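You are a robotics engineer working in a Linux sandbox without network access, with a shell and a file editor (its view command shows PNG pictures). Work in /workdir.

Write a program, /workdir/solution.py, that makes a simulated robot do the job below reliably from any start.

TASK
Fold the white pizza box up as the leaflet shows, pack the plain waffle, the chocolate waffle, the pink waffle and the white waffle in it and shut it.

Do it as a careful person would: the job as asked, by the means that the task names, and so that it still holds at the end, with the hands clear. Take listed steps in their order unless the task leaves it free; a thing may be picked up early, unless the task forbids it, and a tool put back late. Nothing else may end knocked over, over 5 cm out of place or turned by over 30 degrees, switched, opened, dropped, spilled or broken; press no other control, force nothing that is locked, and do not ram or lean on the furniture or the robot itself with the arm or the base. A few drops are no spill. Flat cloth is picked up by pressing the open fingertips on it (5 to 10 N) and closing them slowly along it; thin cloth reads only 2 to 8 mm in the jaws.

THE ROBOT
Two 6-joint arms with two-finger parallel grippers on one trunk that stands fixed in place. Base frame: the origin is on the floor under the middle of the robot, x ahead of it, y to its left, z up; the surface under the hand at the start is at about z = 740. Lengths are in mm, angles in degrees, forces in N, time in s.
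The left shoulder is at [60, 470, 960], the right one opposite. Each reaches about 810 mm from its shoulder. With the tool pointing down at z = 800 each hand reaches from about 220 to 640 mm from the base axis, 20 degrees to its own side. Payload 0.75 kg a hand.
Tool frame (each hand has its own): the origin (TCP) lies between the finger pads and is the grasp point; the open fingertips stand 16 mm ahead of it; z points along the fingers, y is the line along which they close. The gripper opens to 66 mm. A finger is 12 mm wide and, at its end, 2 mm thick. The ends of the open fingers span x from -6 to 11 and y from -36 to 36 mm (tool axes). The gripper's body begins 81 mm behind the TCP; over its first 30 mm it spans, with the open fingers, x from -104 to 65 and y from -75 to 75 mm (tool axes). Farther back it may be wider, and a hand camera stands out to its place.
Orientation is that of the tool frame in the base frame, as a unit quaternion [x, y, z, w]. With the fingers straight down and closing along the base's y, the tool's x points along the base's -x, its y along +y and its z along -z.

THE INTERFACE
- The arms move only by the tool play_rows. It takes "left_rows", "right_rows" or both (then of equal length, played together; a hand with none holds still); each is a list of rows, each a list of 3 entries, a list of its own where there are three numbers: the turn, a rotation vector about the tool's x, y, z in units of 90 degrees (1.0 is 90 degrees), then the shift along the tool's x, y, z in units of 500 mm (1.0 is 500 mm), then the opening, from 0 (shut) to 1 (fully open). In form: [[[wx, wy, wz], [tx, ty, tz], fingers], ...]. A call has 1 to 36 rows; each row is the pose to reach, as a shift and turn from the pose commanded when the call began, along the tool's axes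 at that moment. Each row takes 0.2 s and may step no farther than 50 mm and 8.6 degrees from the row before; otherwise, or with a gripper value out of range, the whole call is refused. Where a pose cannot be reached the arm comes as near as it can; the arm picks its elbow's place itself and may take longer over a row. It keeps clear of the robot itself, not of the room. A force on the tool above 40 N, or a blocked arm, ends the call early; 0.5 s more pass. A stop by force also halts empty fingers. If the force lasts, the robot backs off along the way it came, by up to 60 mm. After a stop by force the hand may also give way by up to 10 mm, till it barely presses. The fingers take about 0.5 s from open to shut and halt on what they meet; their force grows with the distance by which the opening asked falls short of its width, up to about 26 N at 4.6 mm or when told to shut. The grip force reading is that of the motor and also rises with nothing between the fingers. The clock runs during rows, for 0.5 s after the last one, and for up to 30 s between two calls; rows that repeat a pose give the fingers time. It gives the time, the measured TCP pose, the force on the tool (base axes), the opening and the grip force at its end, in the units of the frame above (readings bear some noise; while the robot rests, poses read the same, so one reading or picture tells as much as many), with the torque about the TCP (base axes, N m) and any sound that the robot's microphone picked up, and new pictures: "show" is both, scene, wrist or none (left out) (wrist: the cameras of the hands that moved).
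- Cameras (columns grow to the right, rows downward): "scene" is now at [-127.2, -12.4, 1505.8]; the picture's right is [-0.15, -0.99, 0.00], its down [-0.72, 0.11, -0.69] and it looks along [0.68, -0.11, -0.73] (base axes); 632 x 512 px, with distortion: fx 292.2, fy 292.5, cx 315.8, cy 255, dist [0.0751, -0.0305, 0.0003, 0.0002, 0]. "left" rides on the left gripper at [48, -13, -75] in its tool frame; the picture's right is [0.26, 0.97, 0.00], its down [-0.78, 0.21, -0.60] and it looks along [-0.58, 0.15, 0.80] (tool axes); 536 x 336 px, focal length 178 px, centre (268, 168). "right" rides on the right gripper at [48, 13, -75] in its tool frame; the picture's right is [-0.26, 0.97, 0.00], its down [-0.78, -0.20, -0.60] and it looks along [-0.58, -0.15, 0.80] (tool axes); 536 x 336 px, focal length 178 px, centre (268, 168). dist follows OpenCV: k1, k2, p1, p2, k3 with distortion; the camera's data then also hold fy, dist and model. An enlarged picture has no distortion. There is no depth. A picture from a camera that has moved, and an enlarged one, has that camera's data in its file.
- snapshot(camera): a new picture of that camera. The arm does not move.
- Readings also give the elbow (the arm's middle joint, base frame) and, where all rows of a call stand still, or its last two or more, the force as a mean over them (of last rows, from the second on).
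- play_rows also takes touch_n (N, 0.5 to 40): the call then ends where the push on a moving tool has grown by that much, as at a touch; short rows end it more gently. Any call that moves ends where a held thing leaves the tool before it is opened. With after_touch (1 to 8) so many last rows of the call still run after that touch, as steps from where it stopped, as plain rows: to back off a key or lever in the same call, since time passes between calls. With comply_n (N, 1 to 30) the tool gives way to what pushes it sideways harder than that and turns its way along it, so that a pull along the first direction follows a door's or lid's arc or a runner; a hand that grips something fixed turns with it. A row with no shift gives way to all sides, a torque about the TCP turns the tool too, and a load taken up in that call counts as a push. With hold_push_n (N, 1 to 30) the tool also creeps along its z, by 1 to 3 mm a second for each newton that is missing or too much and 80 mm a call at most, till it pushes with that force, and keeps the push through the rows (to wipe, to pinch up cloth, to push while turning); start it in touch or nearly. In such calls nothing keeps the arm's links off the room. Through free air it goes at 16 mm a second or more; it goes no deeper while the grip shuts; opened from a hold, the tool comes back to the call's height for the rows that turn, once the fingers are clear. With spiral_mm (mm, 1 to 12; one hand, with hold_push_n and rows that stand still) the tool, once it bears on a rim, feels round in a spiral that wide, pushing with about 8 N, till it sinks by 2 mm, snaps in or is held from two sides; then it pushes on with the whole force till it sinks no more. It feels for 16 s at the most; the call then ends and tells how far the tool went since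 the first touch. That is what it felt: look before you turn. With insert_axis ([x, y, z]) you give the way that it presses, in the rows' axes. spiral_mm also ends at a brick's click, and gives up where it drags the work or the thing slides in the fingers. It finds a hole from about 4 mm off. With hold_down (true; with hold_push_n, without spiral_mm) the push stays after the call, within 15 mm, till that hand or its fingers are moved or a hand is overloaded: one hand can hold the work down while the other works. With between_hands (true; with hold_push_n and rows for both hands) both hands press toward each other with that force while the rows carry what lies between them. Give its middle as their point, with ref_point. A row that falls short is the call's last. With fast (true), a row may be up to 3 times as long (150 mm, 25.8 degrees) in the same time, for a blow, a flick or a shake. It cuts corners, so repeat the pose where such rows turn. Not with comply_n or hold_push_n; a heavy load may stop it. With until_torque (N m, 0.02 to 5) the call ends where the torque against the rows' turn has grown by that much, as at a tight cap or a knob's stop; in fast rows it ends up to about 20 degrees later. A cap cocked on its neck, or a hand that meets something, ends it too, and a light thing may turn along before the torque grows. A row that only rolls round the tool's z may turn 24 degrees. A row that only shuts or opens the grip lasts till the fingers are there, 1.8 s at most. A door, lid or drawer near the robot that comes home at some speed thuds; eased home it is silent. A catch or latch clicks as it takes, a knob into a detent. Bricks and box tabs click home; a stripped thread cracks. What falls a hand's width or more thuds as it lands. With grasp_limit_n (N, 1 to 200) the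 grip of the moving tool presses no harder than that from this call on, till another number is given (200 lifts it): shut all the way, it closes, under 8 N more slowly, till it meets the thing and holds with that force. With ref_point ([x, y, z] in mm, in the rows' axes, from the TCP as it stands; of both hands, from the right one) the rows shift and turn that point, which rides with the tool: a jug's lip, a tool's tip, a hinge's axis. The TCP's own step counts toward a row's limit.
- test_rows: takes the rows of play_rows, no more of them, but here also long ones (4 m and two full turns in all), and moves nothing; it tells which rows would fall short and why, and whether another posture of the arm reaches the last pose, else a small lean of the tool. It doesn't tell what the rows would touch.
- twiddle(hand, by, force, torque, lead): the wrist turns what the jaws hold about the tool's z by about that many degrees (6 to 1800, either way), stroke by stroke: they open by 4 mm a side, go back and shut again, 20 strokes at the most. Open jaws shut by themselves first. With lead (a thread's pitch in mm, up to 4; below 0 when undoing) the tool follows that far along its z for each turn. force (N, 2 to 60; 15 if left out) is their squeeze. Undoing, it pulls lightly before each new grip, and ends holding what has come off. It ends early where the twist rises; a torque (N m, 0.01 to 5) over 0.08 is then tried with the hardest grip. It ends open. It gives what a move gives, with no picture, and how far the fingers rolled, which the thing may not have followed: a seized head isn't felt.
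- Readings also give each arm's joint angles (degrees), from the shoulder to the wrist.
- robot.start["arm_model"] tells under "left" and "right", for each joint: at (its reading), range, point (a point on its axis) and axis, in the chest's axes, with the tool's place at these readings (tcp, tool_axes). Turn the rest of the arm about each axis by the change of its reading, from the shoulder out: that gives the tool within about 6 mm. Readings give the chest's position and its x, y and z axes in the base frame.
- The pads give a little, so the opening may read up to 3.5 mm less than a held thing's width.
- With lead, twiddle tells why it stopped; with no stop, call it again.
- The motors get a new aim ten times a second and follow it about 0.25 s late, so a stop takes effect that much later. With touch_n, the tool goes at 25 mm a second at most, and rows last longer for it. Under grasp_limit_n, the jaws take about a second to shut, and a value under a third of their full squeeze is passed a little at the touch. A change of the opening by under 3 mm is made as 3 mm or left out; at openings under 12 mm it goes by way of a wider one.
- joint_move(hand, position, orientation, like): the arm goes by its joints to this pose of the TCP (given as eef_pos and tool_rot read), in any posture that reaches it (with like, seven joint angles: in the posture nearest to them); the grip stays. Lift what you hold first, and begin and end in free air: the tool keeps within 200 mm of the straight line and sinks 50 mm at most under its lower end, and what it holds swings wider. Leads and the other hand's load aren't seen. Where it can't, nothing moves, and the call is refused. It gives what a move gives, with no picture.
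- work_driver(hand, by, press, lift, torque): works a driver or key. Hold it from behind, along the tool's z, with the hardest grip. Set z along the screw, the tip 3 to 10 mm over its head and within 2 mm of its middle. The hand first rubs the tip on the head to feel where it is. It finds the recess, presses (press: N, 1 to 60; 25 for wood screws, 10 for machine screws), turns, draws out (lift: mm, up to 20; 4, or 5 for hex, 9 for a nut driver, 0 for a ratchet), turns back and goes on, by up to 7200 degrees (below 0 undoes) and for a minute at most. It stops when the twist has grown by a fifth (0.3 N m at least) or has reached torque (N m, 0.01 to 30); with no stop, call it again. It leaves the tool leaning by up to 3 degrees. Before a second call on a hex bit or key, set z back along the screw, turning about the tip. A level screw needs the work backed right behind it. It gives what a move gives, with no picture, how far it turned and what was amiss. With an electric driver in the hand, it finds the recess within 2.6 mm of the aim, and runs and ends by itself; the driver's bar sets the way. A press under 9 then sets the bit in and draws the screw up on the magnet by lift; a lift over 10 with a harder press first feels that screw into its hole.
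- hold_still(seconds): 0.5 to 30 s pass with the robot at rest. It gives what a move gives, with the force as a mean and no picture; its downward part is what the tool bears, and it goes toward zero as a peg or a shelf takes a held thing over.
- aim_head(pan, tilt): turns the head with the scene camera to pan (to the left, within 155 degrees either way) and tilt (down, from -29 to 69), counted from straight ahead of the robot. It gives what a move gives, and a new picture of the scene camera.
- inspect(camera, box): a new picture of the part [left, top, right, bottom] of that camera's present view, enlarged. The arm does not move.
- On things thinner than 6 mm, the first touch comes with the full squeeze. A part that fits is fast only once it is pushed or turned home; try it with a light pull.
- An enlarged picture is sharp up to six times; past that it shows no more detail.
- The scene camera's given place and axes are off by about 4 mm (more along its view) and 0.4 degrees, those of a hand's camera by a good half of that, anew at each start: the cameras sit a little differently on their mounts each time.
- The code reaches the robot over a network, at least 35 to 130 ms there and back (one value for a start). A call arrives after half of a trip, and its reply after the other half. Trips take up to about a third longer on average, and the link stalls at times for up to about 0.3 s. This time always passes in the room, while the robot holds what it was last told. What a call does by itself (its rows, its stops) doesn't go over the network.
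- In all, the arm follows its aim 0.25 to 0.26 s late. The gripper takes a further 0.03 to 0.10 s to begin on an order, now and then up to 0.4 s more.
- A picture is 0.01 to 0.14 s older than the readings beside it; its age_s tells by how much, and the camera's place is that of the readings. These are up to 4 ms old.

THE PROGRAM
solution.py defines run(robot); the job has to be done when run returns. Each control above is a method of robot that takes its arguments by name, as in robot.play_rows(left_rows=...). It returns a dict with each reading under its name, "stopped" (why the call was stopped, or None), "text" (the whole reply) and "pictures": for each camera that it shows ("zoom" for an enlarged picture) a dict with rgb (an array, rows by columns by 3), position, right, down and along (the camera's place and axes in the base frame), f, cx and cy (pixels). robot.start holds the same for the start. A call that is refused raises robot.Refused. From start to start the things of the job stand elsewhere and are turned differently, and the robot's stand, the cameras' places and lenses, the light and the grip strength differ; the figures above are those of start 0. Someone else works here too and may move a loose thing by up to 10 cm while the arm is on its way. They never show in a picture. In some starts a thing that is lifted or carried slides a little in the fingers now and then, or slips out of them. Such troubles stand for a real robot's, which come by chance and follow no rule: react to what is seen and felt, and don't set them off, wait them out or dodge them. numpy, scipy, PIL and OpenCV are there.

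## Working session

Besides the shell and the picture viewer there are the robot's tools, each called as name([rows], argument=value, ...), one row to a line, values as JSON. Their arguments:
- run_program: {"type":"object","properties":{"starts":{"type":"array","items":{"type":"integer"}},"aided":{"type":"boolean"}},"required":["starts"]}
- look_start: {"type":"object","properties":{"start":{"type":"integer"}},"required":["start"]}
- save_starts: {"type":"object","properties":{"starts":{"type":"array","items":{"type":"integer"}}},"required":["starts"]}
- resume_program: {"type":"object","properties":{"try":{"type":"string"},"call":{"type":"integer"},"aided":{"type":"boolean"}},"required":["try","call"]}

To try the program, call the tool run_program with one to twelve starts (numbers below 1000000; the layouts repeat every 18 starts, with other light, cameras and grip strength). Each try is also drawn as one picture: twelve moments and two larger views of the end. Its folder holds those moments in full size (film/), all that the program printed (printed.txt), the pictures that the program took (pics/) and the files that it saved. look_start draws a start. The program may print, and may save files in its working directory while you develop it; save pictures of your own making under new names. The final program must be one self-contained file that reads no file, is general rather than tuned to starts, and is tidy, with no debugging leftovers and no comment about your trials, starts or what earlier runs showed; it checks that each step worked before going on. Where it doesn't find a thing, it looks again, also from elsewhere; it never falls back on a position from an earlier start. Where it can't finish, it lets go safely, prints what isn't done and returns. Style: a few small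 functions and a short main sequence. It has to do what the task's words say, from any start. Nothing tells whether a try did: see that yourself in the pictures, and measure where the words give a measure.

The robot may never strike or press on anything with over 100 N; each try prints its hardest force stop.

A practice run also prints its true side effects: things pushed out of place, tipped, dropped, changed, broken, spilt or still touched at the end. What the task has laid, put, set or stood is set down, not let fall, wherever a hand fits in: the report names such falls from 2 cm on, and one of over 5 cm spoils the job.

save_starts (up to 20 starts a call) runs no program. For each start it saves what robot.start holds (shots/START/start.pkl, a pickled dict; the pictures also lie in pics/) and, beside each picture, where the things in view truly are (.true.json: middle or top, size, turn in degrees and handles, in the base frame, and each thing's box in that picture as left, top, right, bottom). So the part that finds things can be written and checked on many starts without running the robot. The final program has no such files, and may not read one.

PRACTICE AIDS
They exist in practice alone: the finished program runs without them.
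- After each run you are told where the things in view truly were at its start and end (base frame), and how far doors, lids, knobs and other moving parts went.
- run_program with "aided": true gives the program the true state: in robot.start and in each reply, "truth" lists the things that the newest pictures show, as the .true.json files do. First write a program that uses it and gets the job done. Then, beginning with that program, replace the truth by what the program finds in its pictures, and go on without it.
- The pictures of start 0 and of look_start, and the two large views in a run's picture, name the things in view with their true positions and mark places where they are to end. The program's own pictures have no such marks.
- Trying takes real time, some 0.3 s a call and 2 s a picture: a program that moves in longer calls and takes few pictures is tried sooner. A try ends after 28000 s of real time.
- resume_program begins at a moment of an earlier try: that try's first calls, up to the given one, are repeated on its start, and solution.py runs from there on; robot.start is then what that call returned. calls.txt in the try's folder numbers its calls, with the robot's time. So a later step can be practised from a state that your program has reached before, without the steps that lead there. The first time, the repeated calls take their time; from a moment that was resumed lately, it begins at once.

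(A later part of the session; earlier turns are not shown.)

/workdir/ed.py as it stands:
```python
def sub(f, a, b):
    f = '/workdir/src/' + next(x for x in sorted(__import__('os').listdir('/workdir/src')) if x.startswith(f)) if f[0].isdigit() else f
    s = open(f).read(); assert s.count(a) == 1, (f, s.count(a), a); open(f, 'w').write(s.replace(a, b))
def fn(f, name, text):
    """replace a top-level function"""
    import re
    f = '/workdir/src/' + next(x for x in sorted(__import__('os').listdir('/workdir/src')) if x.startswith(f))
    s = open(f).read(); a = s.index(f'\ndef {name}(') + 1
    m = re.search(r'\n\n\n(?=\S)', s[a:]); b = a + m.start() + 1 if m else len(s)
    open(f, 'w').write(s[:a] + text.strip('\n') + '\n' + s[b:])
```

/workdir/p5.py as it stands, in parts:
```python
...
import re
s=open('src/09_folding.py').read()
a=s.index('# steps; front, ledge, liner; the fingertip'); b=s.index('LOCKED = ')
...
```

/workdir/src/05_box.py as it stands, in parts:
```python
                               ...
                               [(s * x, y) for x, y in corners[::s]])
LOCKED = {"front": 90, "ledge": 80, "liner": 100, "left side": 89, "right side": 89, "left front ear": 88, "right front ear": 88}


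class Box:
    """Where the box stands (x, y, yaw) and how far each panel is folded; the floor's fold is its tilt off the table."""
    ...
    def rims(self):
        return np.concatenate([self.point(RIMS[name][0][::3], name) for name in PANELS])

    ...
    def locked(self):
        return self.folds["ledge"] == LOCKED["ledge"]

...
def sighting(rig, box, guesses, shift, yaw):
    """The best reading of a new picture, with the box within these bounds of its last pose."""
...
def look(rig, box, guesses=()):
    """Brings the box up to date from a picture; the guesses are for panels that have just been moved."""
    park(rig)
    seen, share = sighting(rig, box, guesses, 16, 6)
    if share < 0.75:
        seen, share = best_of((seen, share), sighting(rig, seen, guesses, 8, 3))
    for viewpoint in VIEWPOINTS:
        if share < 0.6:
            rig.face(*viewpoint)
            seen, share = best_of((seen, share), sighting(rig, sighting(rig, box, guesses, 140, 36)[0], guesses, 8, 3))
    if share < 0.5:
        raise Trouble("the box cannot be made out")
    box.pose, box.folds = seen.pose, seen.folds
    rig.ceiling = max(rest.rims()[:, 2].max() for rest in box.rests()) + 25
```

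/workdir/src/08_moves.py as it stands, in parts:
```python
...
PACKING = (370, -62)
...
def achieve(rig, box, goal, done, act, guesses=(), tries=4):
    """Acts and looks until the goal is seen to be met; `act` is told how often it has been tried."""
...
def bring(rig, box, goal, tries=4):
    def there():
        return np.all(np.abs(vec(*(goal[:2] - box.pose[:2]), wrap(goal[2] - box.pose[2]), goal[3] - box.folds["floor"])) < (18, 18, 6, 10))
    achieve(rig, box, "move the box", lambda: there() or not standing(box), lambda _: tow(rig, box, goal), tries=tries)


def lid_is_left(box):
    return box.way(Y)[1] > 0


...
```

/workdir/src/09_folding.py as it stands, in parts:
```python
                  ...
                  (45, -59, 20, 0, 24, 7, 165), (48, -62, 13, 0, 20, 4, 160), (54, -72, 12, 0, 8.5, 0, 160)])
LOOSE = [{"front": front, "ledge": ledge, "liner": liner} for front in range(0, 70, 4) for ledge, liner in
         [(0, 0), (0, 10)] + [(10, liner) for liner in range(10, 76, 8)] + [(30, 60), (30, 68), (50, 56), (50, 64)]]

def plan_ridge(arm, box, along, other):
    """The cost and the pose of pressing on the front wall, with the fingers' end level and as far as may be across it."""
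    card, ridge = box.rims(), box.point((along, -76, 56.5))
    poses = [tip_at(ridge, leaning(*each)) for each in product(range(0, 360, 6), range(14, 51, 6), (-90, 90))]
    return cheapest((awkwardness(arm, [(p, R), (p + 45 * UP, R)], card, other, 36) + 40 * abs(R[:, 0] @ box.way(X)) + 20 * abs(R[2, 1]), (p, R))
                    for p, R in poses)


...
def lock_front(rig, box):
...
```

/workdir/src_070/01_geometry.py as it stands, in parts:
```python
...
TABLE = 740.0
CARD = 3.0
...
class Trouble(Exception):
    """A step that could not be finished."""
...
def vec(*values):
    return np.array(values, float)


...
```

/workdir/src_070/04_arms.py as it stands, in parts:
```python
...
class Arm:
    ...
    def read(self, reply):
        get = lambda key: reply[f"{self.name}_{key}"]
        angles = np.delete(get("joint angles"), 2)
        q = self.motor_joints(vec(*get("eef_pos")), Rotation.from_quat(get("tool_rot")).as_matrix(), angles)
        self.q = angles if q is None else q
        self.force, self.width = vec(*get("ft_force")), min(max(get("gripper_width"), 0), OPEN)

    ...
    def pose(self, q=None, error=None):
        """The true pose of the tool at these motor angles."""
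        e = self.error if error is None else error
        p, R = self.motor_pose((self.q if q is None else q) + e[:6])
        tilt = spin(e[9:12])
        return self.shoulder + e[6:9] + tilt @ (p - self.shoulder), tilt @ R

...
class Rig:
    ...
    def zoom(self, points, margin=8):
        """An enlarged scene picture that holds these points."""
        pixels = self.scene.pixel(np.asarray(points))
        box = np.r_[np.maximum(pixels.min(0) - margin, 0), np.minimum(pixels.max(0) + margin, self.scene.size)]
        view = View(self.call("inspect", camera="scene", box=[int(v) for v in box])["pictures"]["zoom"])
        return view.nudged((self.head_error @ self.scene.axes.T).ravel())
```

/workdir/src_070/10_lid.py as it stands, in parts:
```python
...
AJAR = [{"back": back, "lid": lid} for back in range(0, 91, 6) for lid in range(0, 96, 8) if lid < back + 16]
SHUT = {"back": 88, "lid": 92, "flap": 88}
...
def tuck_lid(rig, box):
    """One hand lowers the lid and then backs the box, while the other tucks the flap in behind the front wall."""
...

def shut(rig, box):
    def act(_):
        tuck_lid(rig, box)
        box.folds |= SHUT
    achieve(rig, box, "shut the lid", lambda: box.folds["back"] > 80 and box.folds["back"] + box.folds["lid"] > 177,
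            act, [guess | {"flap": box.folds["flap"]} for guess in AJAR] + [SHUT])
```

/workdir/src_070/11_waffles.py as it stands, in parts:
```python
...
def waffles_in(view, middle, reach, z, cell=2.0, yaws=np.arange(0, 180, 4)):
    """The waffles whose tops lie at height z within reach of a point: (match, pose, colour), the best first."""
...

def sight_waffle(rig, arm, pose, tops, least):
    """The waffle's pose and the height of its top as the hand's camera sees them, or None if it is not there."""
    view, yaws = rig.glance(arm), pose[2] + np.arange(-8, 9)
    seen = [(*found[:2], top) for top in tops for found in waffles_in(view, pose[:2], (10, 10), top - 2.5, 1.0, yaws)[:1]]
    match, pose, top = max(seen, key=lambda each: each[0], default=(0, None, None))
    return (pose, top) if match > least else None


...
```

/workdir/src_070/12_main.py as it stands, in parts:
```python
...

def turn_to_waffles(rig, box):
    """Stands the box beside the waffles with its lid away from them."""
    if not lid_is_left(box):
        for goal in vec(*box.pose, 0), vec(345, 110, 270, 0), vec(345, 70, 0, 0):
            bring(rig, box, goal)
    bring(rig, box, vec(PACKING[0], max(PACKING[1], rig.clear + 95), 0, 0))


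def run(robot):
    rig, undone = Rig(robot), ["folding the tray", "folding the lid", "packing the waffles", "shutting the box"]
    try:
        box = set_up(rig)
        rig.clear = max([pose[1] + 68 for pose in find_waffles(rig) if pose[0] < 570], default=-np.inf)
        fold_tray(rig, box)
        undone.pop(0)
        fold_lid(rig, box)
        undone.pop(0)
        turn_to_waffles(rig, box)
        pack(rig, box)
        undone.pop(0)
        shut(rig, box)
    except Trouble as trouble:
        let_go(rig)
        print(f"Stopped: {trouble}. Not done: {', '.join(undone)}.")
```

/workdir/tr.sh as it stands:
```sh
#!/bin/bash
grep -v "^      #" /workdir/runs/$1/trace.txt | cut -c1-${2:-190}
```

```bash
cd /workdir; cat > e.py <<'EOF'
from ed import *
s=open('src/09_folding.py').read(); a=s.index('LOOSE = ['); b=s.index('\n\n\ndef plan_ridge'); s=s[:a].rstrip('\n')+s[b:]; open('src/09_folding.py','w').write(s)
sub('05','''"right front ear": 88}
''','''"right front ear": 88}
LOOSE = [{"front": front, "ledge": ledge, "liner": liner} for front in range(0, 70, 4) for ledge, liner in
         [(0, 0), (0, 10)] + [(10, liner) for liner in range(10, 76, 8)] + [(30, 60), (30, 68), (50, 56), (46, 70)]]
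''')
sub('05','''    if share < 0.5:
''','''    if share < 0.72 and seen.locked() and seen.folds["back"] < 80:    # the tabs may have left their slots
        loose, more = sighting(rig, seen, LOOSE, 16, 6)
        if more > max(0.77, share + 0.1):
            seen, share = loose, more
    if share < 0.5:
''')
fn('12','turn_to_waffles','''
def turn_to_waffles(rig, box):
    """Stands the box beside the waffles with its lid away from them and its front wall still locked."""
    for _ in range(3):
        lock_front(rig, box)
        if not lid_is_left(box):
            for goal in vec(*box.pose, 0), vec(345, 110, 270, 0), vec(345, 70, 0, 0):
                bring(rig, box, goal)
        bring(rig, box, vec(PACKING[0], max(PACKING[1], rig.clear + 95), 0, 0))
        if box.locked():
            return
    raise Trouble("the front wall does not stay locked")


def shut(rig, box):
    ajar = [guess | {"flap": box.folds["flap"]} for guess in AJAR]

    def seems_shut():
        return box.folds["back"] > 80 and box.folds["back"] + box.folds["lid"] > 177

    def done():
        if seems_shut() and waffles_show(rig, box):
            look(rig, box, [guess for guess in ajar if guess["back"] < 70])
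        return seems_shut()

    def act(_):
        tuck_lid(rig, box)
        box.folds |= SHUT
    achieve(rig, box, "shut the lid", done, act, ajar + [SHUT])
''')
s=open('src/10_lid.py').read(); s=s[:s.index('\n\ndef shut(')]; open('src/10_lid.py','w').write(s)
sub('11','''def sight_waffle(''','''def waffles_show(rig, box):
    found = waffles_in(rig.zoom(box.rims(), 30), box.pose[:2], (90, 90), TABLE + CARD + 17)
    return any(match > 0.55 for match, *_ in found)


def sight_waffle(''')
EOF
python3 e.py; tail -c 300 src/10_lid.py; ./build.sh; grep -E "^STAGE" runs/070_start55/trace.txt | cut -c1-70; grep -E "^STAGE" runs/070_start68/trace.txt | tail -12| cut -c1-70; grep -E "^STAGE" runs/070_start53/trace.txt | tail -5| cut -c1-70
```

```text
ec(0, 20, 35)),),
             (stop + 14 * box.way(Y),), (stop,), (), pace=10)
    carry(rig, {front: tuck[3:], rear: [(stop, R, 0, -box.way(Y) * (push @ box.way(Y))) for *_, push in tuck[3:]]})
    rig.move(rear, (stop + 25 * box.way(Y), None, None, FREE))
    rise(rig, rear)
    rise(rig, front)
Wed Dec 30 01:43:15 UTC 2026
STAGE 1_0 call 46 t=56 get the right side off the table
STAGE 1_1 call 59 t=99 get the right side off the table
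STAGE 1_0 call 74 t=128 fold the right side
STAGE 1_0 call 98 t=182 get the left side off the table
STAGE 2_0 call 98 t=182 move the box
STAGE 1_1 call 122 t=232 get the left side off the table
STAGE 1_0 call 135 t=259 fold the left side
STAGE 1_0 call 159 t=314 fold the left front ear
STAGE 1_0 call 186 t=364 fold the left back ear
STAGE 1_0 call 213 t=412 fold the right front ear
STAGE 2_0 call 213 t=412 move the box
STAGE 1_0 call 251 t=478 fold the right back ear
STAGE 1_0 call 278 t=523 lock the front wall
STAGE 2_0 call 278 t=523 get the liner off the table
STAGE 3_0 call 278 t=523 move the box
STAGE 2_1 call 302 t=571 get the liner off the table
STAGE 1_1 call 348 t=660 lock the front wall
STAGE 2_0 call 348 t=660 square the sides
STAGE 1_0 call 428 t=782 get the left wing off the table
STAGE 2_0 call 428 t=782 move the box
STAGE 1_1 call 452 t=832 get the left wing off the table
STAGE 1_1 call 383 t=709 get the left wing off the table
STAGE 1_0 call 396 t=737 get the flap off the table
STAGE 2_0 call 396 t=737 move the box
STAGE 1_0 call 420 t=782 raise the back wall
STAGE 1_0 call 439 t=822 fold the right wing
STAGE 2_0 call 439 t=822 move the box
STAGE 1_1 call 475 t=896 fold the right wing
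STAGE 1_0 call 500 t=948 fold the left wing
STAGE 2_0 call 500 t=948 move the box
STAGE 1_1 call 536 t=1019 fold the left wing
STAGE 1_2 call 561 t=1070 fold the left wing
STAGE 1_3 call 586 t=1121 fold the left wing
STAGE 1_0 call 483 t=898 raise the back wall
STAGE 1_0 call 503 t=939 fold the right wing
STAGE 2_0 call 503 t=939 move the box
STAGE 1_1 call 539 t=1016 fold the right wing
STAGE 2_0 call 539 t=1016 get the right wing off the table
```

resume_program(try="070_start55", call=452, aided=true)

```text
start 55: the program ran to its end; ended at 1388 s after 269 calls; force stops 1, the hardest at 40 N; side effects: none; picture: runs/071_start55/film.png
truly, at the start (base frame, mm): white pizza box middle [396.0, 40.0, 741.0], turned 22.0 degrees; plain waffle middle [419.0, -281.0, 760.0], turned -82.0 degrees; white pizza box inside top [395.0, 41.0, 743.0], turned 22.0 degrees; chocolate waffle middle [503.0, -274.0, 760.0], turned -89.0 degrees; pink waffle middle [587.0, -268.0, 760.0], turned -83.0 degrees; white waffle middle [670.0, -261.0, 760.0], turned -87.0 degrees; white pizza box left side middle [273.0, -9.0, 741.0], turned to 0.0 degrees (shut 90.0, open 0.0); power valve middle [400.0, -403.0, 792.0], turned -90.0 degrees; white pizza box back wall middle [357.0, 137.0, 741.0], turned to -0.0 degrees (shut 90.0, open 0.0); white pizza box front wall middle [434.0, -57.0, 741.0], turned to -0.0 degrees (shut 90.0, open 0.0); small valve middle [310.0, -395.0, 778.0], turned -90.0 degrees; white pizza box left back ear middle [235.0, 88.0, 741.0], turned to 0.0 degrees (shut 90.0, open 0.0); power valve middle [465.0, -403.0, 792.0], turned -90.0 degrees; white pizza box left front ear middle [312.0, -106.0, 741.0], turned to -0.0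 degrees (shut 90.0, open 0.0); small valve middle [310.0, -445.0, 778.0], turned -90.0 degrees; white pizza box wall top middle [445.0, -84.0, 741.0], turned to -0.0 degrees (shut 90.0, open 0.0)
truly, at the end (base frame, mm): white pizza box middle [378.0, -73.0, 741.0], turned -1.0 degrees; plain waffle middle [423.0, -36.0, 753.0], turned -1.0 degrees; white pizza box inside top [378.0, -72.0, 743.0], turned -1.0 degrees; chocolate waffle middle [335.0, -30.0, 753.0], turned 180.0 degrees; white waffle middle [337.0, -103.0, 753.0], turned 179.0 degrees; small valve middle [310.0, -395.0, 778.0], turned -90.0 degrees; small valve middle [310.0, -445.0, 778.0], turned -90.0 degrees; power valve middle [400.0, -403.0, 792.0], turned -90.0 degrees; small valve middle [310.0, -495.0, 778.0], turned -90.0 degrees; small valve block middle [310.0, -445.0, 748.0], turned -90.0 degrees; small valve middle [400.0, -468.0, 778.0], turned -90.0 degrees; ball castor middle [332.0, 418.0, 753.0], turned -90.0 degrees; wheel unit middle [332.0, 486.0, 769.0], turned -90.0 degrees; power valve middle [465.0, -403.0, 792.0], turned -90.0 degrees; rectifier valve middle [465.0, -468.0, 792.0], turned -90.0 degrees; wheel unit middle [332.0, 556.0, 769.0], turned -90.0 degrees
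truly, parts that move: white pizza box left side turns from 90 (shut) to 0 (open) degrees: 0 at the start, 0 to 154.1 on the way, 89.6 at the end; white pizza box back wall turns from 90 (shut) to 0 (open) degrees: -0 at the start, -1.1 to 90.6 on the way, 87.6 at the end; white pizza box front wall turns from 90 (shut) to 0 (open) degrees: -0 at the start, -0.1 to 92.4 on the way, 89.7 at the end; white pizza box left back ear turns from 90 (shut) to 0 (open) degrees: 0 at the start, -56.9 to 160.7 on the way, 89.4 at the end; white pizza box left front ear turns from 90 (shut) to 0 (open) degrees: -0 at the start, -56.9 to 111.8 on the way, 89.6 at the end; white pizza box wall top turns from 90 (shut) to 0 (open) degrees: -0 at the start, -0 to 80.4 on the way, 74.9 at the end; white pizza box lid flap turns from 90 (shut) to 0 (open) degrees: 0 at the start, 0 to 123.4 on the way, 86.2 at the end; white pizza box lid turns from 90 (shut) to 0 (open) degrees: -0 at the start, -0.5 to 93.6 on the way, 93.6 at the end
resumed (831.9, [-134.1, 0.1, 1494.6]) (831.8, [-134.1, 0.1, 1494.6]) 452 0.1
END t=1387 calls=721 retries=['pack all waffles x4']
```

```bash
cd /workdir; ls runs | tail -3
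```

```text
070_start64
070_start68
071_start55
```

```bash
cd /workdir; ./tr.sh 071_start55 150 | head -40; grep -n "STOP" runs/071_start55/trace.txt; cp -r src src_072
```

```text
STAGE 1_0 call 452 t=0 get the left wing off the table
    cost pinch_up act 0 ['left', 0, 0, -1]
  LOOK #465 0.85 [435.5 -59.8  -0.8] front=90 ledge=80 liner=100 rs=89 rfe=90 rbe=88 ls=89 lfe=90 lbe=90 lw=21 | off [1.5 3.2 0.2] 
STAGE 1_0 call 465 t=870 get the right wing off the table
STAGE 2_0 call 465 t=870 move the box
    cost easiest tow 0 ['right', 'left side', 0, 0, 1]
  LOOK #476 0.83 [384.4 -62.4  -0.3] front=90 ledge=80 liner=100 rs=89 rfe=90 rbe=88 ls=89 lfe=90 lbe=90 lw=21 | off [ 1.4  3.6 -0.3] 
    cost pinch_up act 8 ['left', 0, 0, 1]
  LOOK #489 0.83 [379.6 -62.4   2.5] front=90 ledge=80 liner=100 rs=89 rfe=90 rbe=88 rw=15 ls=89 lfe=90 lbe=90 lw=21 | off [ 1.6  3.6 -0.5] 
STAGE 1_0 call 489 t=919 get the flap off the table
    cost pinch_up act 0 ['left', 0, 0, 1]
  LOOK #502 0.84 [378.  -67.7   2.9] front=90 ledge=80 liner=100 flap=19 rs=89 rfe=90 rbe=88 rw=15 ls=89 lfe=90 lbe=90 lw=21 | off [ 2.   3.3 -0.1] 
STAGE 1_0 call 502 t=948 raise the back wall
    cost easiest swing_up 0 [0, 1]
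    cost easiest from_behind 0 [0, -90]
  LOOK #521 0.74 [379.2 -66.7   2.5] front=90 ledge=80 liner=100 back=27 lid=8 flap=21 rs=89 rfe=90 rbe=89 rw=19 ls=89 lfe=90 lbe=90 lw=24 | off [ 1.2
  LOOK #522 0.77 [379.1 -66.9   2.7] front=90 ledge=80 liner=100 back=34 flap=23 rs=89 rfe=90 rbe=89 rw=15 ls=89 lfe=90 lbe=90 lw=22 | off [ 1.1  3.1 
STAGE 1_0 call 522 t=990 fold the left wing
STAGE 2_0 call 522 t=990 move the box
    cost easiest tow 29 ['right', 'front', 0, 30, -1]
  LOOK #533 0.88 [431.9 -59.2   0.1] floor=33 front=90 ledge=80 liner=100 back=33 flap=21 rs=89 rfe=90 rbe=88 rw=15 ls=89 lfe=90 lbe=91 lw=22 | off [ 
    cost sweep act 29 ['right', '.', '.']
  LOOK #558 0.88 [429.9 -56.9  -0.6] floor=33 front=90 ledge=80 liner=100 back=33 flap=20 rs=89 rfe=90 rbe=88 rw=15 ls=89 lfe=90 lbe=92 lw=99 | off [ 
STAGE 1_0 call 558 t=1072 fold the right wing
STAGE 2_0 call 558 t=1072 move the box
    cost easiest tow 1 ['left', 'left side', 0, 0, -1]
  LOOK #569 0.84 [386.  -61.    0.1] floor=33 front=90 ledge=80 liner=100 back=33 flap=20 rs=89 rfe=90 rbe=88 rw=14 ls=89 lfe=90 lbe=91 lw=99 | off [ 
    cost sweep act 27 ['left', '.', '.']
  LOOK #594 0.85 [385.7 -61.7   0.4] floor=33 front=90 ledge=80 liner=100 back=33 flap=22 rs=89 rfe=90 rbe=88 rw=99 ls=89 lfe=90 lbe=92 lw=100 | off [
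STAGE 1_0 call 594 t=1145 fold the flap
    cost sweep act 22 ['left', '.', '.']
  LOOK #617 0.80 [385.1 -64.4   0.3] front=90 ledge=80 liner=100 back=33 flap=58 rs=89 rfe=90 rbe=88 rw=104 ls=89 lfe=90 lbe=89 lw=97 | off [1.1 3.6 0
  WAFFLES [array([ 422., -278.,   96.]), array([ 506., -270.,   92.]), array([ 590., -264.,   96.]), array([ 676., -258.,   92.])]
STAGE 1_0 call 618 t=1194 pack all the waffles
    sight (array([-2.,  0.,  2.]), np.float64(771.0))
    sight (array([1., 1., 0.]), np.float64(827.5))
  LOOK #634 0.80 [385.  -64.3   0.4] front=90 ledge=80 liner=100 back=33 flap=58 rs=89 rfe=90 rbe=88 rw=104 ls=89 lfe=90 lbe=89 lw=97 | off [1.  3.7 0
  WAFFLES [array([426., -26.,   0.]), array([ 506., -270.,   92.]), array([ 590., -264.,   96.]), array([ 676., -258.,   92.])]
STAGE 1_1 call 635 t=1226 pack all the waffles
    sight (array([-2., -1., -2.]), np.float64(771.0))
```

run_program(starts=[86,83,73,79,69,71,76,80,82,84,85,81], aided=true)

```text
start 86: the program ran to its end; ended at 1574 s after 795 calls; force stops 1, the hardest at 40 N; side effects: none; picture: runs/072_start86/film.png
truly, at the start (base frame, mm): white pizza box middle [383.0, 198.0, 741.0], turned -173.0 degrees; plain waffle middle [764.0, -264.0, 760.0], turned 96.0 degrees; white pizza box inside top [384.0, 196.0, 743.0], turned -173.0 degrees; chocolate waffle middle [680.0, -268.0, 760.0], turned 89.0 degrees; pink waffle middle [596.0, -273.0, 760.0], turned 95.0 degrees; white waffle middle [512.0, -277.0, 760.0], turned 91.0 degrees; white pizza box back wall middle [396.0, 94.0, 741.0], turned to -0.0 degrees (shut 90.0, open 0.0); white pizza box right back ear middle [266.0, 79.0, 741.0], turned to 0.0 degrees (shut 90.0, open 0.0); power valve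 middle [400.0, -403.0, 792.0], turned -90.0 degrees; white pizza box right side middle [253.0, 182.0, 741.0], turned to 0.0 degrees (shut 90.0, open 0.0); power valve middle [465.0, -403.0, 792.0], turned -90.0 degrees; small valve middle [310.0, -395.0, 778.0], turned -90.0 degrees; white pizza box right lid wing middle [289.0, -22.0, 741.0], turned to 0.0 degrees (shut 90.0, open 0.0); white pizza box lid middle [409.0, -4.0, 741.0], turned to 0.0 degrees (shut 90.0, open 0.0); power valve middle [530.0, -403.0, 792.0], turned -90.0 degrees; rectifier valve middle [465.0, -468.0, 792.0], turned -90.0 degrees
truly, at the end (base frame, mm): white pizza box middle [367.0, -70.0, 741.0], turned 0.0 degrees; plain waffle middle [325.0, -98.0, 753.0], turned 0.0 degrees; white pizza box inside top [367.0, -68.0, 743.0], turned 0.0 degrees; chocolate waffle middle [411.0, -27.0, 753.0], turned -180.0 degrees; pink waffle middle [321.0, -29.0, 753.0], turned 0.0 degrees; white waffle middle [409.0, -95.0, 753.0], turned 0.0 degrees; small valve middle [310.0, -395.0, 778.0], turned -90.0 degrees; small valve middle [310.0, -445.0, 778.0], turned -90.0 degrees; power valve middle [400.0, -403.0, 792.0], turned -90.0 degrees; small valve middle [310.0, -495.0, 778.0], turned -90.0 degrees; ball castor middle [332.0, 418.0, 753.0], turned -90.0 degrees; small valve middle [400.0, -468.0, 778.0], turned -90.0 degrees; small valve block middle [310.0, -445.0, 748.0], turned -90.0 degrees; wheel unit middle [332.0, 486.0, 769.0], turned -90.0 degrees; power valve middle [465.0, -403.0, 792.0], turned -90.0 degrees; rectifier valve middle [465.0, -468.0, 792.0], turned -90.0 degrees
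truly, parts that move: white pizza box back wall turns from 90 (shut) to 0 (open) degrees: -0 at the start, -0.5 to 90.5 on the way, 87.5 at the end; white pizza box right back ear turns from 90 (shut) to 0 (open) degrees: 0 at the start, -23.8 to 159.9 on the way, 89.4 at the end; white pizza box right side turns from 90 (shut) to 0 (open) degrees: 0 at the start, 0 to 144.7 on the way, 89.8 at the end; white pizza box right lid wing turns from 90 (shut) to 0 (open) degrees: 0 at the start, 0 to 172 on the way, 99.5 at the end; white pizza box lid turns from 90 (shut) to 0 (open) degrees: 0 at the start, -1 to 92.8 on the way, 92.8 at the end; white pizza box inner wall turns from 90 (shut) to 0 (open) degrees: -0 at the start, -0 to 109.3 on the way, 96.5 at the end; white pizza box wall top turns from 90 (shut) to 0 (open) degrees: -0 at the start, -0 to 97.4 on the way, 82.6 at the end; white pizza box right front ear turns from 90 (shut) to 0 (open) degrees: -0 at the start, -23.9 to 155.8 on the way, 89.6 at the end
END t=1570 calls=795 retries=['get left side off x2', 'get right side off x2', 'fold right front ear x2', 'lock front wall x2', 'get left wing off x2', 'pack all waffles x8']

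start 83: the program ran to its end; ended at 1366 s after 702 calls; force stops 0; side effects: none; picture: runs/072_start83/film.png
truly, at the start (base frame, mm): white pizza box middle [401.0, 162.0, 741.0], turned 159.0 degrees; plain waffle middle [327.0, -236.0, 760.0], turned -87.0 degrees; white pizza box inside top [400.0, 161.0, 743.0], turned 159.0 degrees; chocolate waffle middle [411.0, -236.0, 760.0], turned -94.0 degrees; pink waffle middle [495.0, -237.0, 760.0], turned -88.0 degrees; white waffle middle [579.0, -238.0, 760.0], turned -92.0 degrees; power valve middle [400.0, -403.0, 792.0], turned -90.0 degrees; power valve middle [465.0, -403.0, 792.0], turned -90.0 degrees; small valve middle [310.0, -395.0, 778.0], turned -90.0 degrees; power valve middle [530.0, -403.0, 792.0], turned -90.0 degrees; rectifier valve middle [465.0, -468.0, 792.0], turned -90.0 degrees; small valve middle [310.0, -445.0, 778.0], turned -90.0 degrees; small valve middle [400.0, -468.0, 778.0], turned -90.0 degrees; white pizza box right back ear middle [241.0, 111.0, 741.0], turned to 0.0 degrees (shut 90.0, open 0.0); waffle board middle [453.0, -237.0, 745.0], turned -90.0 degrees; white pizza box back wall middle [364.0, 65.0, 741.0], turned to -0.0 degrees (shut 90.0, open 0.0)
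truly, at the end (base frame, mm): white pizza box middle [370.0, -67.0, 741.0], turned 1.0 degrees; plain waffle middle [415.0, -27.0, 753.0], turned 1.0 degrees; white pizza box inside top [370.0, -66.0, 743.0], turned 1.0 degrees; chocolate waffle middle [325.0, -30.0, 753.0], turned -180.0 degrees; pink waffle middle [413.0, -93.0, 753.0], turned -179.0 degrees; white waffle middle [327.0, -93.0, 753.0], turned -179.0 degrees; small valve middle [310.0, -395.0, 778.0], turned -90.0 degrees; small valve middle [310.0, -445.0, 778.0], turned -90.0 degrees; power valve middle [400.0, -403.0, 792.0], turned -90.0 degrees; small valve middle [310.0, -495.0, 778.0], turned -90.0 degrees; ball castor middle [332.0, 418.0, 753.0], turned -90.0 degrees; small valve block middle [310.0, -445.0, 748.0], turned -90.0 degrees; small valve middle [400.0, -468.0, 778.0], turned -90.0 degrees; wheel unit middle [332.0, 486.0, 769.0], turned -90.0 degrees; power valve middle [465.0, -403.0, 792.0], turned -90.0 degrees; rectifier valve middle [465.0, -468.0, 792.0], turned -90.0 degrees
truly, parts that move: white pizza box right back ear turns from 90 (shut) to 0 (open) degrees: 0 at the start, -27.6 to 152.9 on the way, 89.4 at the end; white pizza box back wall turns from 90 (shut) to 0 (open) degrees: -0 at the start, -0.5 to 90.5 on the way, 87.6 at the end; white pizza box right front ear turns from 90 (shut) to 0 (open) degrees: -0 at the start, -27.6 to 156.6 on the way, 89.6 at the end; white pizza box lid turns from 90 (shut) to 0 (open) degrees: -0 at the start, -1 to 93.3 on the way, 93.3 at the end; white pizza box right lid wing turns from 90 (shut) to 0 (open) degrees: 0 at the start, 0 to 172 on the way, 99.3 at the end; white pizza box lid flap turns from 90 (shut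) to 0 (open) degrees: 0 at the start, 0 to 124.3 on the way, 86.5 at the end; white pizza box left lid wing turns from 90 (shut) to 0 (open) degrees: 0 at the start, 0 to 172 on the way, 99.1 at the end; white pizza box left back ear turns from 90 (shut) to 0 (open) degrees: 0 at the start, -35.7 to 158 on the way, 89.4 at the end
END t=1364 calls=702 retries=['get right side off x2', 'get left side off x2', 'get right wing off x2', 'get left wing off x2', 'pack all waffles x4']

start 73: the program ran to its end; ended at 1365 s after 703 calls; force stops 0; side effects: none; picture: runs/072_start73/film.png
truly, at the start (base frame, mm): white pizza box middle [396.0, 40.0, 741.0], turned 22.0 degrees; plain waffle middle [419.0, -281.0, 760.0], turned -82.0 degrees; white pizza box inside top [395.0, 41.0, 743.0], turned 22.0 degrees; chocolate waffle middle [503.0, -274.0, 760.0], turned -89.0 degrees; pink waffle middle [587.0, -268.0, 760.0], turned -83.0 degrees; white waffle middle [670.0, -261.0, 760.0], turned -87.0 degrees; power valve middle [400.0, -403.0, 792.0], turned -90.0 degrees; small valve middle [310.0, -395.0, 778.0], turned -90.0 degrees; power valve middle [465.0, -403.0, 792.0], turned -90.0 degrees; white pizza box left side middle [273.0, -9.0, 741.0], turned to 0.0 degrees (shut 90.0, open 0.0); white pizza box left back ear middle [235.0, 88.0, 741.0], turned to 0.0 degrees (shut 90.0, open 0.0); small valve middle [310.0, -445.0, 778.0], turned -90.0 degrees; white pizza box back wall middle [357.0, 137.0, 741.0], turned to -0.0 degrees (shut 90.0, open 0.0); power valve middle [530.0, -403.0, 792.0], turned -90.0 degrees; white pizza box left front ear middle [312.0, -106.0, 741.0], turned to -0.0 degrees (shut 90.0, open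 0.0); small valve middle [400.0, -468.0, 778.0], turned -90.0 degrees
truly, at the end (base frame, mm): white pizza box middle [368.0, -62.0, 741.0], turned -1.0 degrees; plain waffle middle [414.0, -23.0, 753.0], turned -1.0 degrees; white pizza box inside top [368.0, -61.0, 743.0], turned -1.0 degrees; chocolate waffle middle [327.0, -13.0, 753.0], turned -178.0 degrees; pink waffle middle [408.0, -86.0, 753.0], turned 179.0 degrees; white waffle middle [322.0, -88.0, 753.0], turned -180.0 degrees; small valve middle [310.0, -395.0, 778.0], turned -90.0 degrees; small valve middle [310.0, -445.0, 778.0], turned -90.0 degrees; power valve middle [400.0, -403.0, 792.0], turned -90.0 degrees; small valve middle [310.0, -495.0, 778.0], turned -90.0 degrees; small valve block middle [310.0, -445.0, 748.0], turned -90.0 degrees; small valve middle [400.0, -468.0, 778.0], turned -90.0 degrees; ball castor middle [332.0, 418.0, 753.0], turned -90.0 degrees; wheel unit middle [332.0, 486.0, 769.0], turned -90.0 degrees; power valve middle [465.0, -403.0, 792.0], turned -90.0 degrees; rectifier valve middle [465.0, -468.0, 792.0], turned -90.0 degrees
truly, parts that move: white pizza box left side turns from 90 (shut) to 0 (open) degrees: 0 at the start, 0 to 146.9 on the way, 89.5 at the end; white pizza box left back ear turns from 90 (shut) to 0 (open) degrees: 0 at the start, -28.3 to 161.2 on the way, 89.5 at the end; white pizza box back wall turns from 90 (shut) to 0 (open) degrees: -0 at the start, -0.4 to 90.5 on the way, 87.9 at the end; white pizza box left front ear turns from 90 (shut) to 0 (open) degrees: -0 at the start, -28.4 to 158.7 on the way, 89.6 at the end; white pizza box lid flap turns from 90 (shut) to 0 (open) degrees: 0 at the start, 0 to 126.6 on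 the way, 85.9 at the end; white pizza box lid turns from 90 (shut) to 0 (open) degrees: -0 at the start, -0.6 to 93.9 on the way, 93.9 at the end; white pizza box right lid wing turns from 90 (shut) to 0 (open) degrees: 0 at the start, 0 to 172 on the way, 99 at the end; white pizza box front wall turns from 90 (shut) to 0 (open) degrees: -0 at the start, -14.1 to 91.3 on the way, 89.5 at the end
END t=1364 calls=703 retries=['get right side off x2', 'get left side off x2', 'fold left front ear x2', 'get left wing off x2', 'get right wing off x2', 'pack all waffles x4']

start 79: the program ran to its end; ended at 1327 s after 679 calls; force stops 0; side effects: none; picture: runs/072_start79/film.png
truly, at the start (base frame, mm): white pizza box middle [455.0, 11.0, 741.0], turned -16.0 degrees; plain waffle middle [314.0, -262.0, 760.0], turned -106.0 degrees; white pizza box inside top [455.0, 13.0, 743.0], turned -16.0 degrees; chocolate waffle middle [394.0, -289.0, 760.0], turned -113.0 degrees; pink waffle middle [473.0, -316.0, 760.0], turned -107.0 degrees; white waffle middle [553.0, -344.0, 760.0], turned -111.0 degrees; power valve middle [415.0, -453.0, 792.0], turned -90.0 degrees; power valve middle [350.0, -453.0, 792.0], turned -90.0 degrees; power valve middle [480.0, -453.0, 792.0], turned -90.0 degrees; rectifier valve middle [415.0, -518.0, 792.0], turned -90.0 degrees; white pizza box left side middle [328.0, 48.0, 741.0], turned to 0.0 degrees (shut 90.0, open 0.0); small valve middle [350.0, -518.0, 778.0], turned -90.0 degrees; power valve middle [480.0, -518.0, 792.0], turned -90.0 degrees; small valve middle [260.0, -445.0, 778.0], turned -90.0 degrees; white pizza box left front ear middle [299.0, -53.0, 741.0], turned to -0.0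 degrees (shut 90.0, open 0.0); valve block middle [415.0, -485.0, 748.0], turned -90.0 degrees
truly, at the end (base frame, mm): white pizza box middle [366.0, -67.0, 741.0], turned -2.0 degrees; chocolate waffle middle [322.0, -27.0, 753.0], turned 178.0 degrees; pink waffle middle [409.0, -94.0, 753.0], turned 178.0 degrees; white waffle middle [321.0, -92.0, 753.0], turned 178.0 degrees; power valve middle [350.0, -453.0, 792.0], turned -90.0 degrees; small valve middle [260.0, -445.0, 778.0], turned -90.0 degrees; wheel unit middle [282.0, 436.0, 769.0], turned -90.0 degrees; small valve middle [260.0, -495.0, 778.0], turned -90.0 degrees; power valve middle [415.0, -453.0, 792.0], turned -90.0 degrees; ball castor middle [282.0, 368.0, 753.0], turned -90.0 degrees; small valve middle [350.0, -518.0, 778.0], turned -90.0 degrees; wheel unit middle [282.0, 506.0, 769.0], turned -90.0 degrees; small valve middle [260.0, -545.0, 778.0], turned -90.0 degrees; side brush middle [396.0, 389.0, 747.0], turned -90.0 degrees; rectifier valve middle [415.0, -518.0, 792.0], turned -90.0 degrees; small valve block middle [260.0, -495.0, 748.0], turned -90.0 degrees
truly, parts that move: white pizza box left side turns from 90 (shut) to 0 (open) degrees: 0 at the start, 0 to 146.5 on the way, 89.3 at the end; white pizza box left front ear turns from 90 (shut) to 0 (open) degrees: -0 at the start, -27.9 to 155.2 on the way, 89.6 at the end; white pizza box front wall turns from 90 (shut) to 0 (open) degrees: -0 at the start, -0.1 to 91.2 on the way, 89.5 at the end; white pizza box wall top turns from 90 (shut) to 0 (open) degrees: -0 at the start, -0 to 96.8 on the way, 82.6 at the end; white pizza box back wall turns from 90 (shut) to 0 (open) degrees: -0 at the start, -0.4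 to 90.5 on the way, 87.5 at the end; white pizza box left back ear turns from 90 (shut) to 0 (open) degrees: 0 at the start, -27.9 to 158.5 on the way, 89.4 at the end; white pizza box inner wall turns from 90 (shut) to 0 (open) degrees: -0 at the start, -0.1 to 109.5 on the way, 96.5 at the end; white pizza box right side turns from 90 (shut) to 0 (open) degrees: 0 at the start, 0 to 146.4 on the way, 89.3 at the end
END t=1324 calls=679 retries=['get left side off x2', 'get right side off x2', 'move box x2', 'get left wing off x2', 'get right wing off x2', 'pack all waffles x4']

start 69: the program ran to its end; ended at 1327 s after 675 calls; force stops 0; side effects: none; picture: runs/072_start69/film.png
truly, at the start (base frame, mm): white pizza box middle [444.0, 21.0, 741.0], turned -24.0 degrees; plain waffle middle [582.0, -276.0, 760.0], turned 94.0 degrees; white pizza box inside top [445.0, 23.0, 743.0], turned -24.0 degrees; chocolate waffle middle [498.0, -277.0, 760.0], turned 87.0 degrees; pink waffle middle [414.0, -278.0, 760.0], turned 93.0 degrees; white waffle middle [330.0, -280.0, 760.0], turned 89.0 degrees; power valve middle [465.0, -403.0, 792.0], turned -90.0 degrees; power valve middle [400.0, -403.0, 792.0], turned -90.0 degrees; power valve middle [530.0, -403.0, 792.0], turned -90.0 degrees; rectifier valve middle [465.0, -468.0, 792.0], turned -90.0 degrees; power valve middle [530.0, -468.0, 792.0], turned -90.0 degrees; small valve middle [400.0, -468.0, 778.0], turned -90.0 degrees; small valve middle [310.0, -395.0, 778.0], turned -90.0 degrees; valve block middle [465.0, -435.0, 748.0], turned -90.0 degrees; waffle board middle [456.0, -278.0, 745.0], turned 91.0 degrees; small valve middle [310.0, -445.0, 778.0],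 turned -90.0 degrees
truly, at the end (base frame, mm): white pizza box middle [370.0, -71.0, 741.0], turned -2.0 degrees; plain waffle middle [414.0, -33.0, 753.0], turned -2.0 degrees; white pizza box inside top [370.0, -70.0, 743.0], turned -2.0 degrees; chocolate waffle middle [328.0, -31.0, 753.0], turned -3.0 degrees; pink waffle middle [415.0, -97.0, 753.0], turned -2.0 degrees; small valve middle [310.0, -395.0, 778.0], turned -90.0 degrees; small valve middle [310.0, -445.0, 778.0], turned -90.0 degrees; power valve middle [400.0, -403.0, 792.0], turned -90.0 degrees; small valve middle [310.0, -495.0, 778.0], turned -90.0 degrees; small valve middle [400.0, -468.0, 778.0], turned -90.0 degrees; small valve block middle [310.0, -445.0, 748.0], turned -90.0 degrees; ball castor middle [332.0, 418.0, 753.0], turned -90.0 degrees; wheel unit middle [332.0, 486.0, 769.0], turned -90.0 degrees; power valve middle [465.0, -403.0, 792.0], turned -90.0 degrees; rectifier valve middle [465.0, -468.0, 792.0], turned -90.0 degrees; wheel unit middle [332.0, 556.0, 769.0], turned -90.0 degrees
truly, parts that move: white pizza box front wall turns from 90 (shut) to 0 (open) degrees: -0 at the start, -0.1 to 91.1 on the way, 89.5 at the end; white pizza box left side turns from 90 (shut) to 0 (open) degrees: 0 at the start, 0 to 149.7 on the way, 89.8 at the end; white pizza box wall top turns from 90 (shut) to 0 (open) degrees: -0 at the start, -0 to 97.3 on the way, 82.9 at the end; white pizza box left front ear turns from 90 (shut) to 0 (open) degrees: -0 at the start, -40.9 to 159.3 on the way, 89.6 at the end; white pizza box inner wall turns from 90 (shut) to 0 (open) degrees: -0 at the start, -0.1 to 109.3 on the way, 96.2 at the end; white pizza box back wall turns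 from 90 (shut) to 0 (open) degrees: -0 at the start, -0.5 to 90.6 on the way, 87.8 at the end; white pizza box left back ear turns from 90 (shut) to 0 (open) degrees: 0 at the start, -40.8 to 161.4 on the way, 90.5 at the end; white pizza box right side turns from 90 (shut) to 0 (open) degrees: 0 at the start, 0 to 147.3 on the way, 89.5 at the end
END t=1325 calls=675 retries=['get left side off x2', 'get right side off x2', 'get left wing off x2', 'get right wing off x2', 'pack all waffles x4']

start 71: the program ran to its end; ended at 1347 s after 695 calls; force stops 0; side effects: none; picture: runs/072_start71/film.png
truly, at the start (base frame, mm): white pizza box middle [476.0, 105.0, 741.0], turned -179.0 degrees; plain waffle middle [333.0, -331.0, 760.0], turned -85.0 degrees; white pizza box inside top [476.0, 103.0, 743.0], turned -179.0 degrees; chocolate waffle middle [417.0, -327.0, 760.0], turned -92.0 degrees; pink waffle middle [501.0, -324.0, 760.0], turned -86.0 degrees; white waffle middle [585.0, -321.0, 760.0], turned -90.0 degrees; white pizza box right back ear middle [345.0, 0.0, 741.0], turned to 0.0 degrees (shut 90.0, open 0.0); white pizza box right side middle [344.0, 104.0, 741.0], turned to 0.0 degrees (shut 90.0, open 0.0); white pizza box back wall middle [477.0, 1.0, 741.0], turned to -0.0 degrees (shut 90.0, open 0.0); white pizza box right lid wing middle [357.0, -103.0, 741.0], turned to 0.0 degrees (shut 90.0, open 0.0); power valve middle [350.0, -453.0, 792.0], turned -90.0 degrees; power valve middle [415.0, -453.0, 792.0], turned -90.0 degrees; white pizza box right front ear middle [343.0, 209.0, 741.0], turned to -0.0 degrees (shut 90.0, open 0.0); waffle board middle [459.0, -326.0, 745.0], turned -88.0 degrees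; power valve middle [480.0, -453.0, 792.0], turned -90.0 degrees; white pizza box lid middle [478.0, -98.0, 741.0], turned to 0.0 degrees (shut 90.0, open 0.0)
truly, at the end (base frame, mm): white pizza box middle [367.0, -68.0, 741.0], turned 0.0 degrees; white pizza box inside top [367.0, -67.0, 743.0], turned 0.0 degrees; chocolate waffle middle [322.0, -30.0, 753.0], turned 180.0 degrees; pink waffle middle [413.0, -94.0, 753.0], turned -180.0 degrees; white waffle middle [325.0, -95.0, 753.0], turned 180.0 degrees; power valve middle [350.0, -453.0, 792.0], turned -90.0 degrees; small valve middle [260.0, -445.0, 778.0], turned -90.0 degrees; wheel unit middle [282.0, 436.0, 769.0], turned -90.0 degrees; small valve middle [260.0, -495.0, 778.0], turned -90.0 degrees; power valve middle [415.0, -453.0, 792.0], turned -90.0 degrees; ball castor middle [282.0, 368.0, 753.0], turned -90.0 degrees; small valve middle [350.0, -518.0, 778.0], turned -90.0 degrees; wheel unit middle [282.0, 506.0, 769.0], turned -90.0 degrees; small valve middle [260.0, -545.0, 778.0], turned -90.0 degrees; rectifier valve middle [415.0, -518.0, 792.0], turned -90.0 degrees; side brush middle [396.0, 389.0, 747.0], turned -90.0 degrees
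truly, parts that move: white pizza box right back ear turns from 90 (shut) to 0 (open) degrees: 0 at the start, -47.2 to 159.4 on the way, 89.5 at the end; white pizza box right side turns from 90 (shut) to 0 (open) degrees: 0 at the start, 0 to 151.4 on the way, 89.9 at the end; white pizza box back wall turns from 90 (shut) to 0 (open) degrees: -0 at the start, -0.6 to 90.6 on the way, 87.6 at the end; white pizza box right lid wing turns from 90 (shut) to 0 (open) degrees: 0 at the start, 0 to 172 on the way, 99.4 at the end; white pizza box right front ear turns from 90 (shut) to 0 (open) degrees: -0 at the start, -47.3 to 158.5 on the way, 89.6 at the end; white pizza box lid turns from 90 (shut) to 0 (open) degrees: 0 at the start, -0.8 to 93.1 on the way, 93.1 at the end; white pizza box lid flap turns from 90 (shut) to 0 (open) degrees: 0 at the start, 0 to 126.7 on the way, 86.6 at the end; white pizza box left back ear turns from 90 (shut) to 0 (open) degrees: 0 at the start, -28 to 156.7 on the way, 89.4 at the end
END t=1344 calls=695 retries=['get right side off x2', 'get left side off x2', 'get left wing off x2', 'pack all waffles x4']

start 76: the program ran to its end; ended at 1423 s after 732 calls; force stops 0; side effects: none; picture: runs/072_start76/film.png
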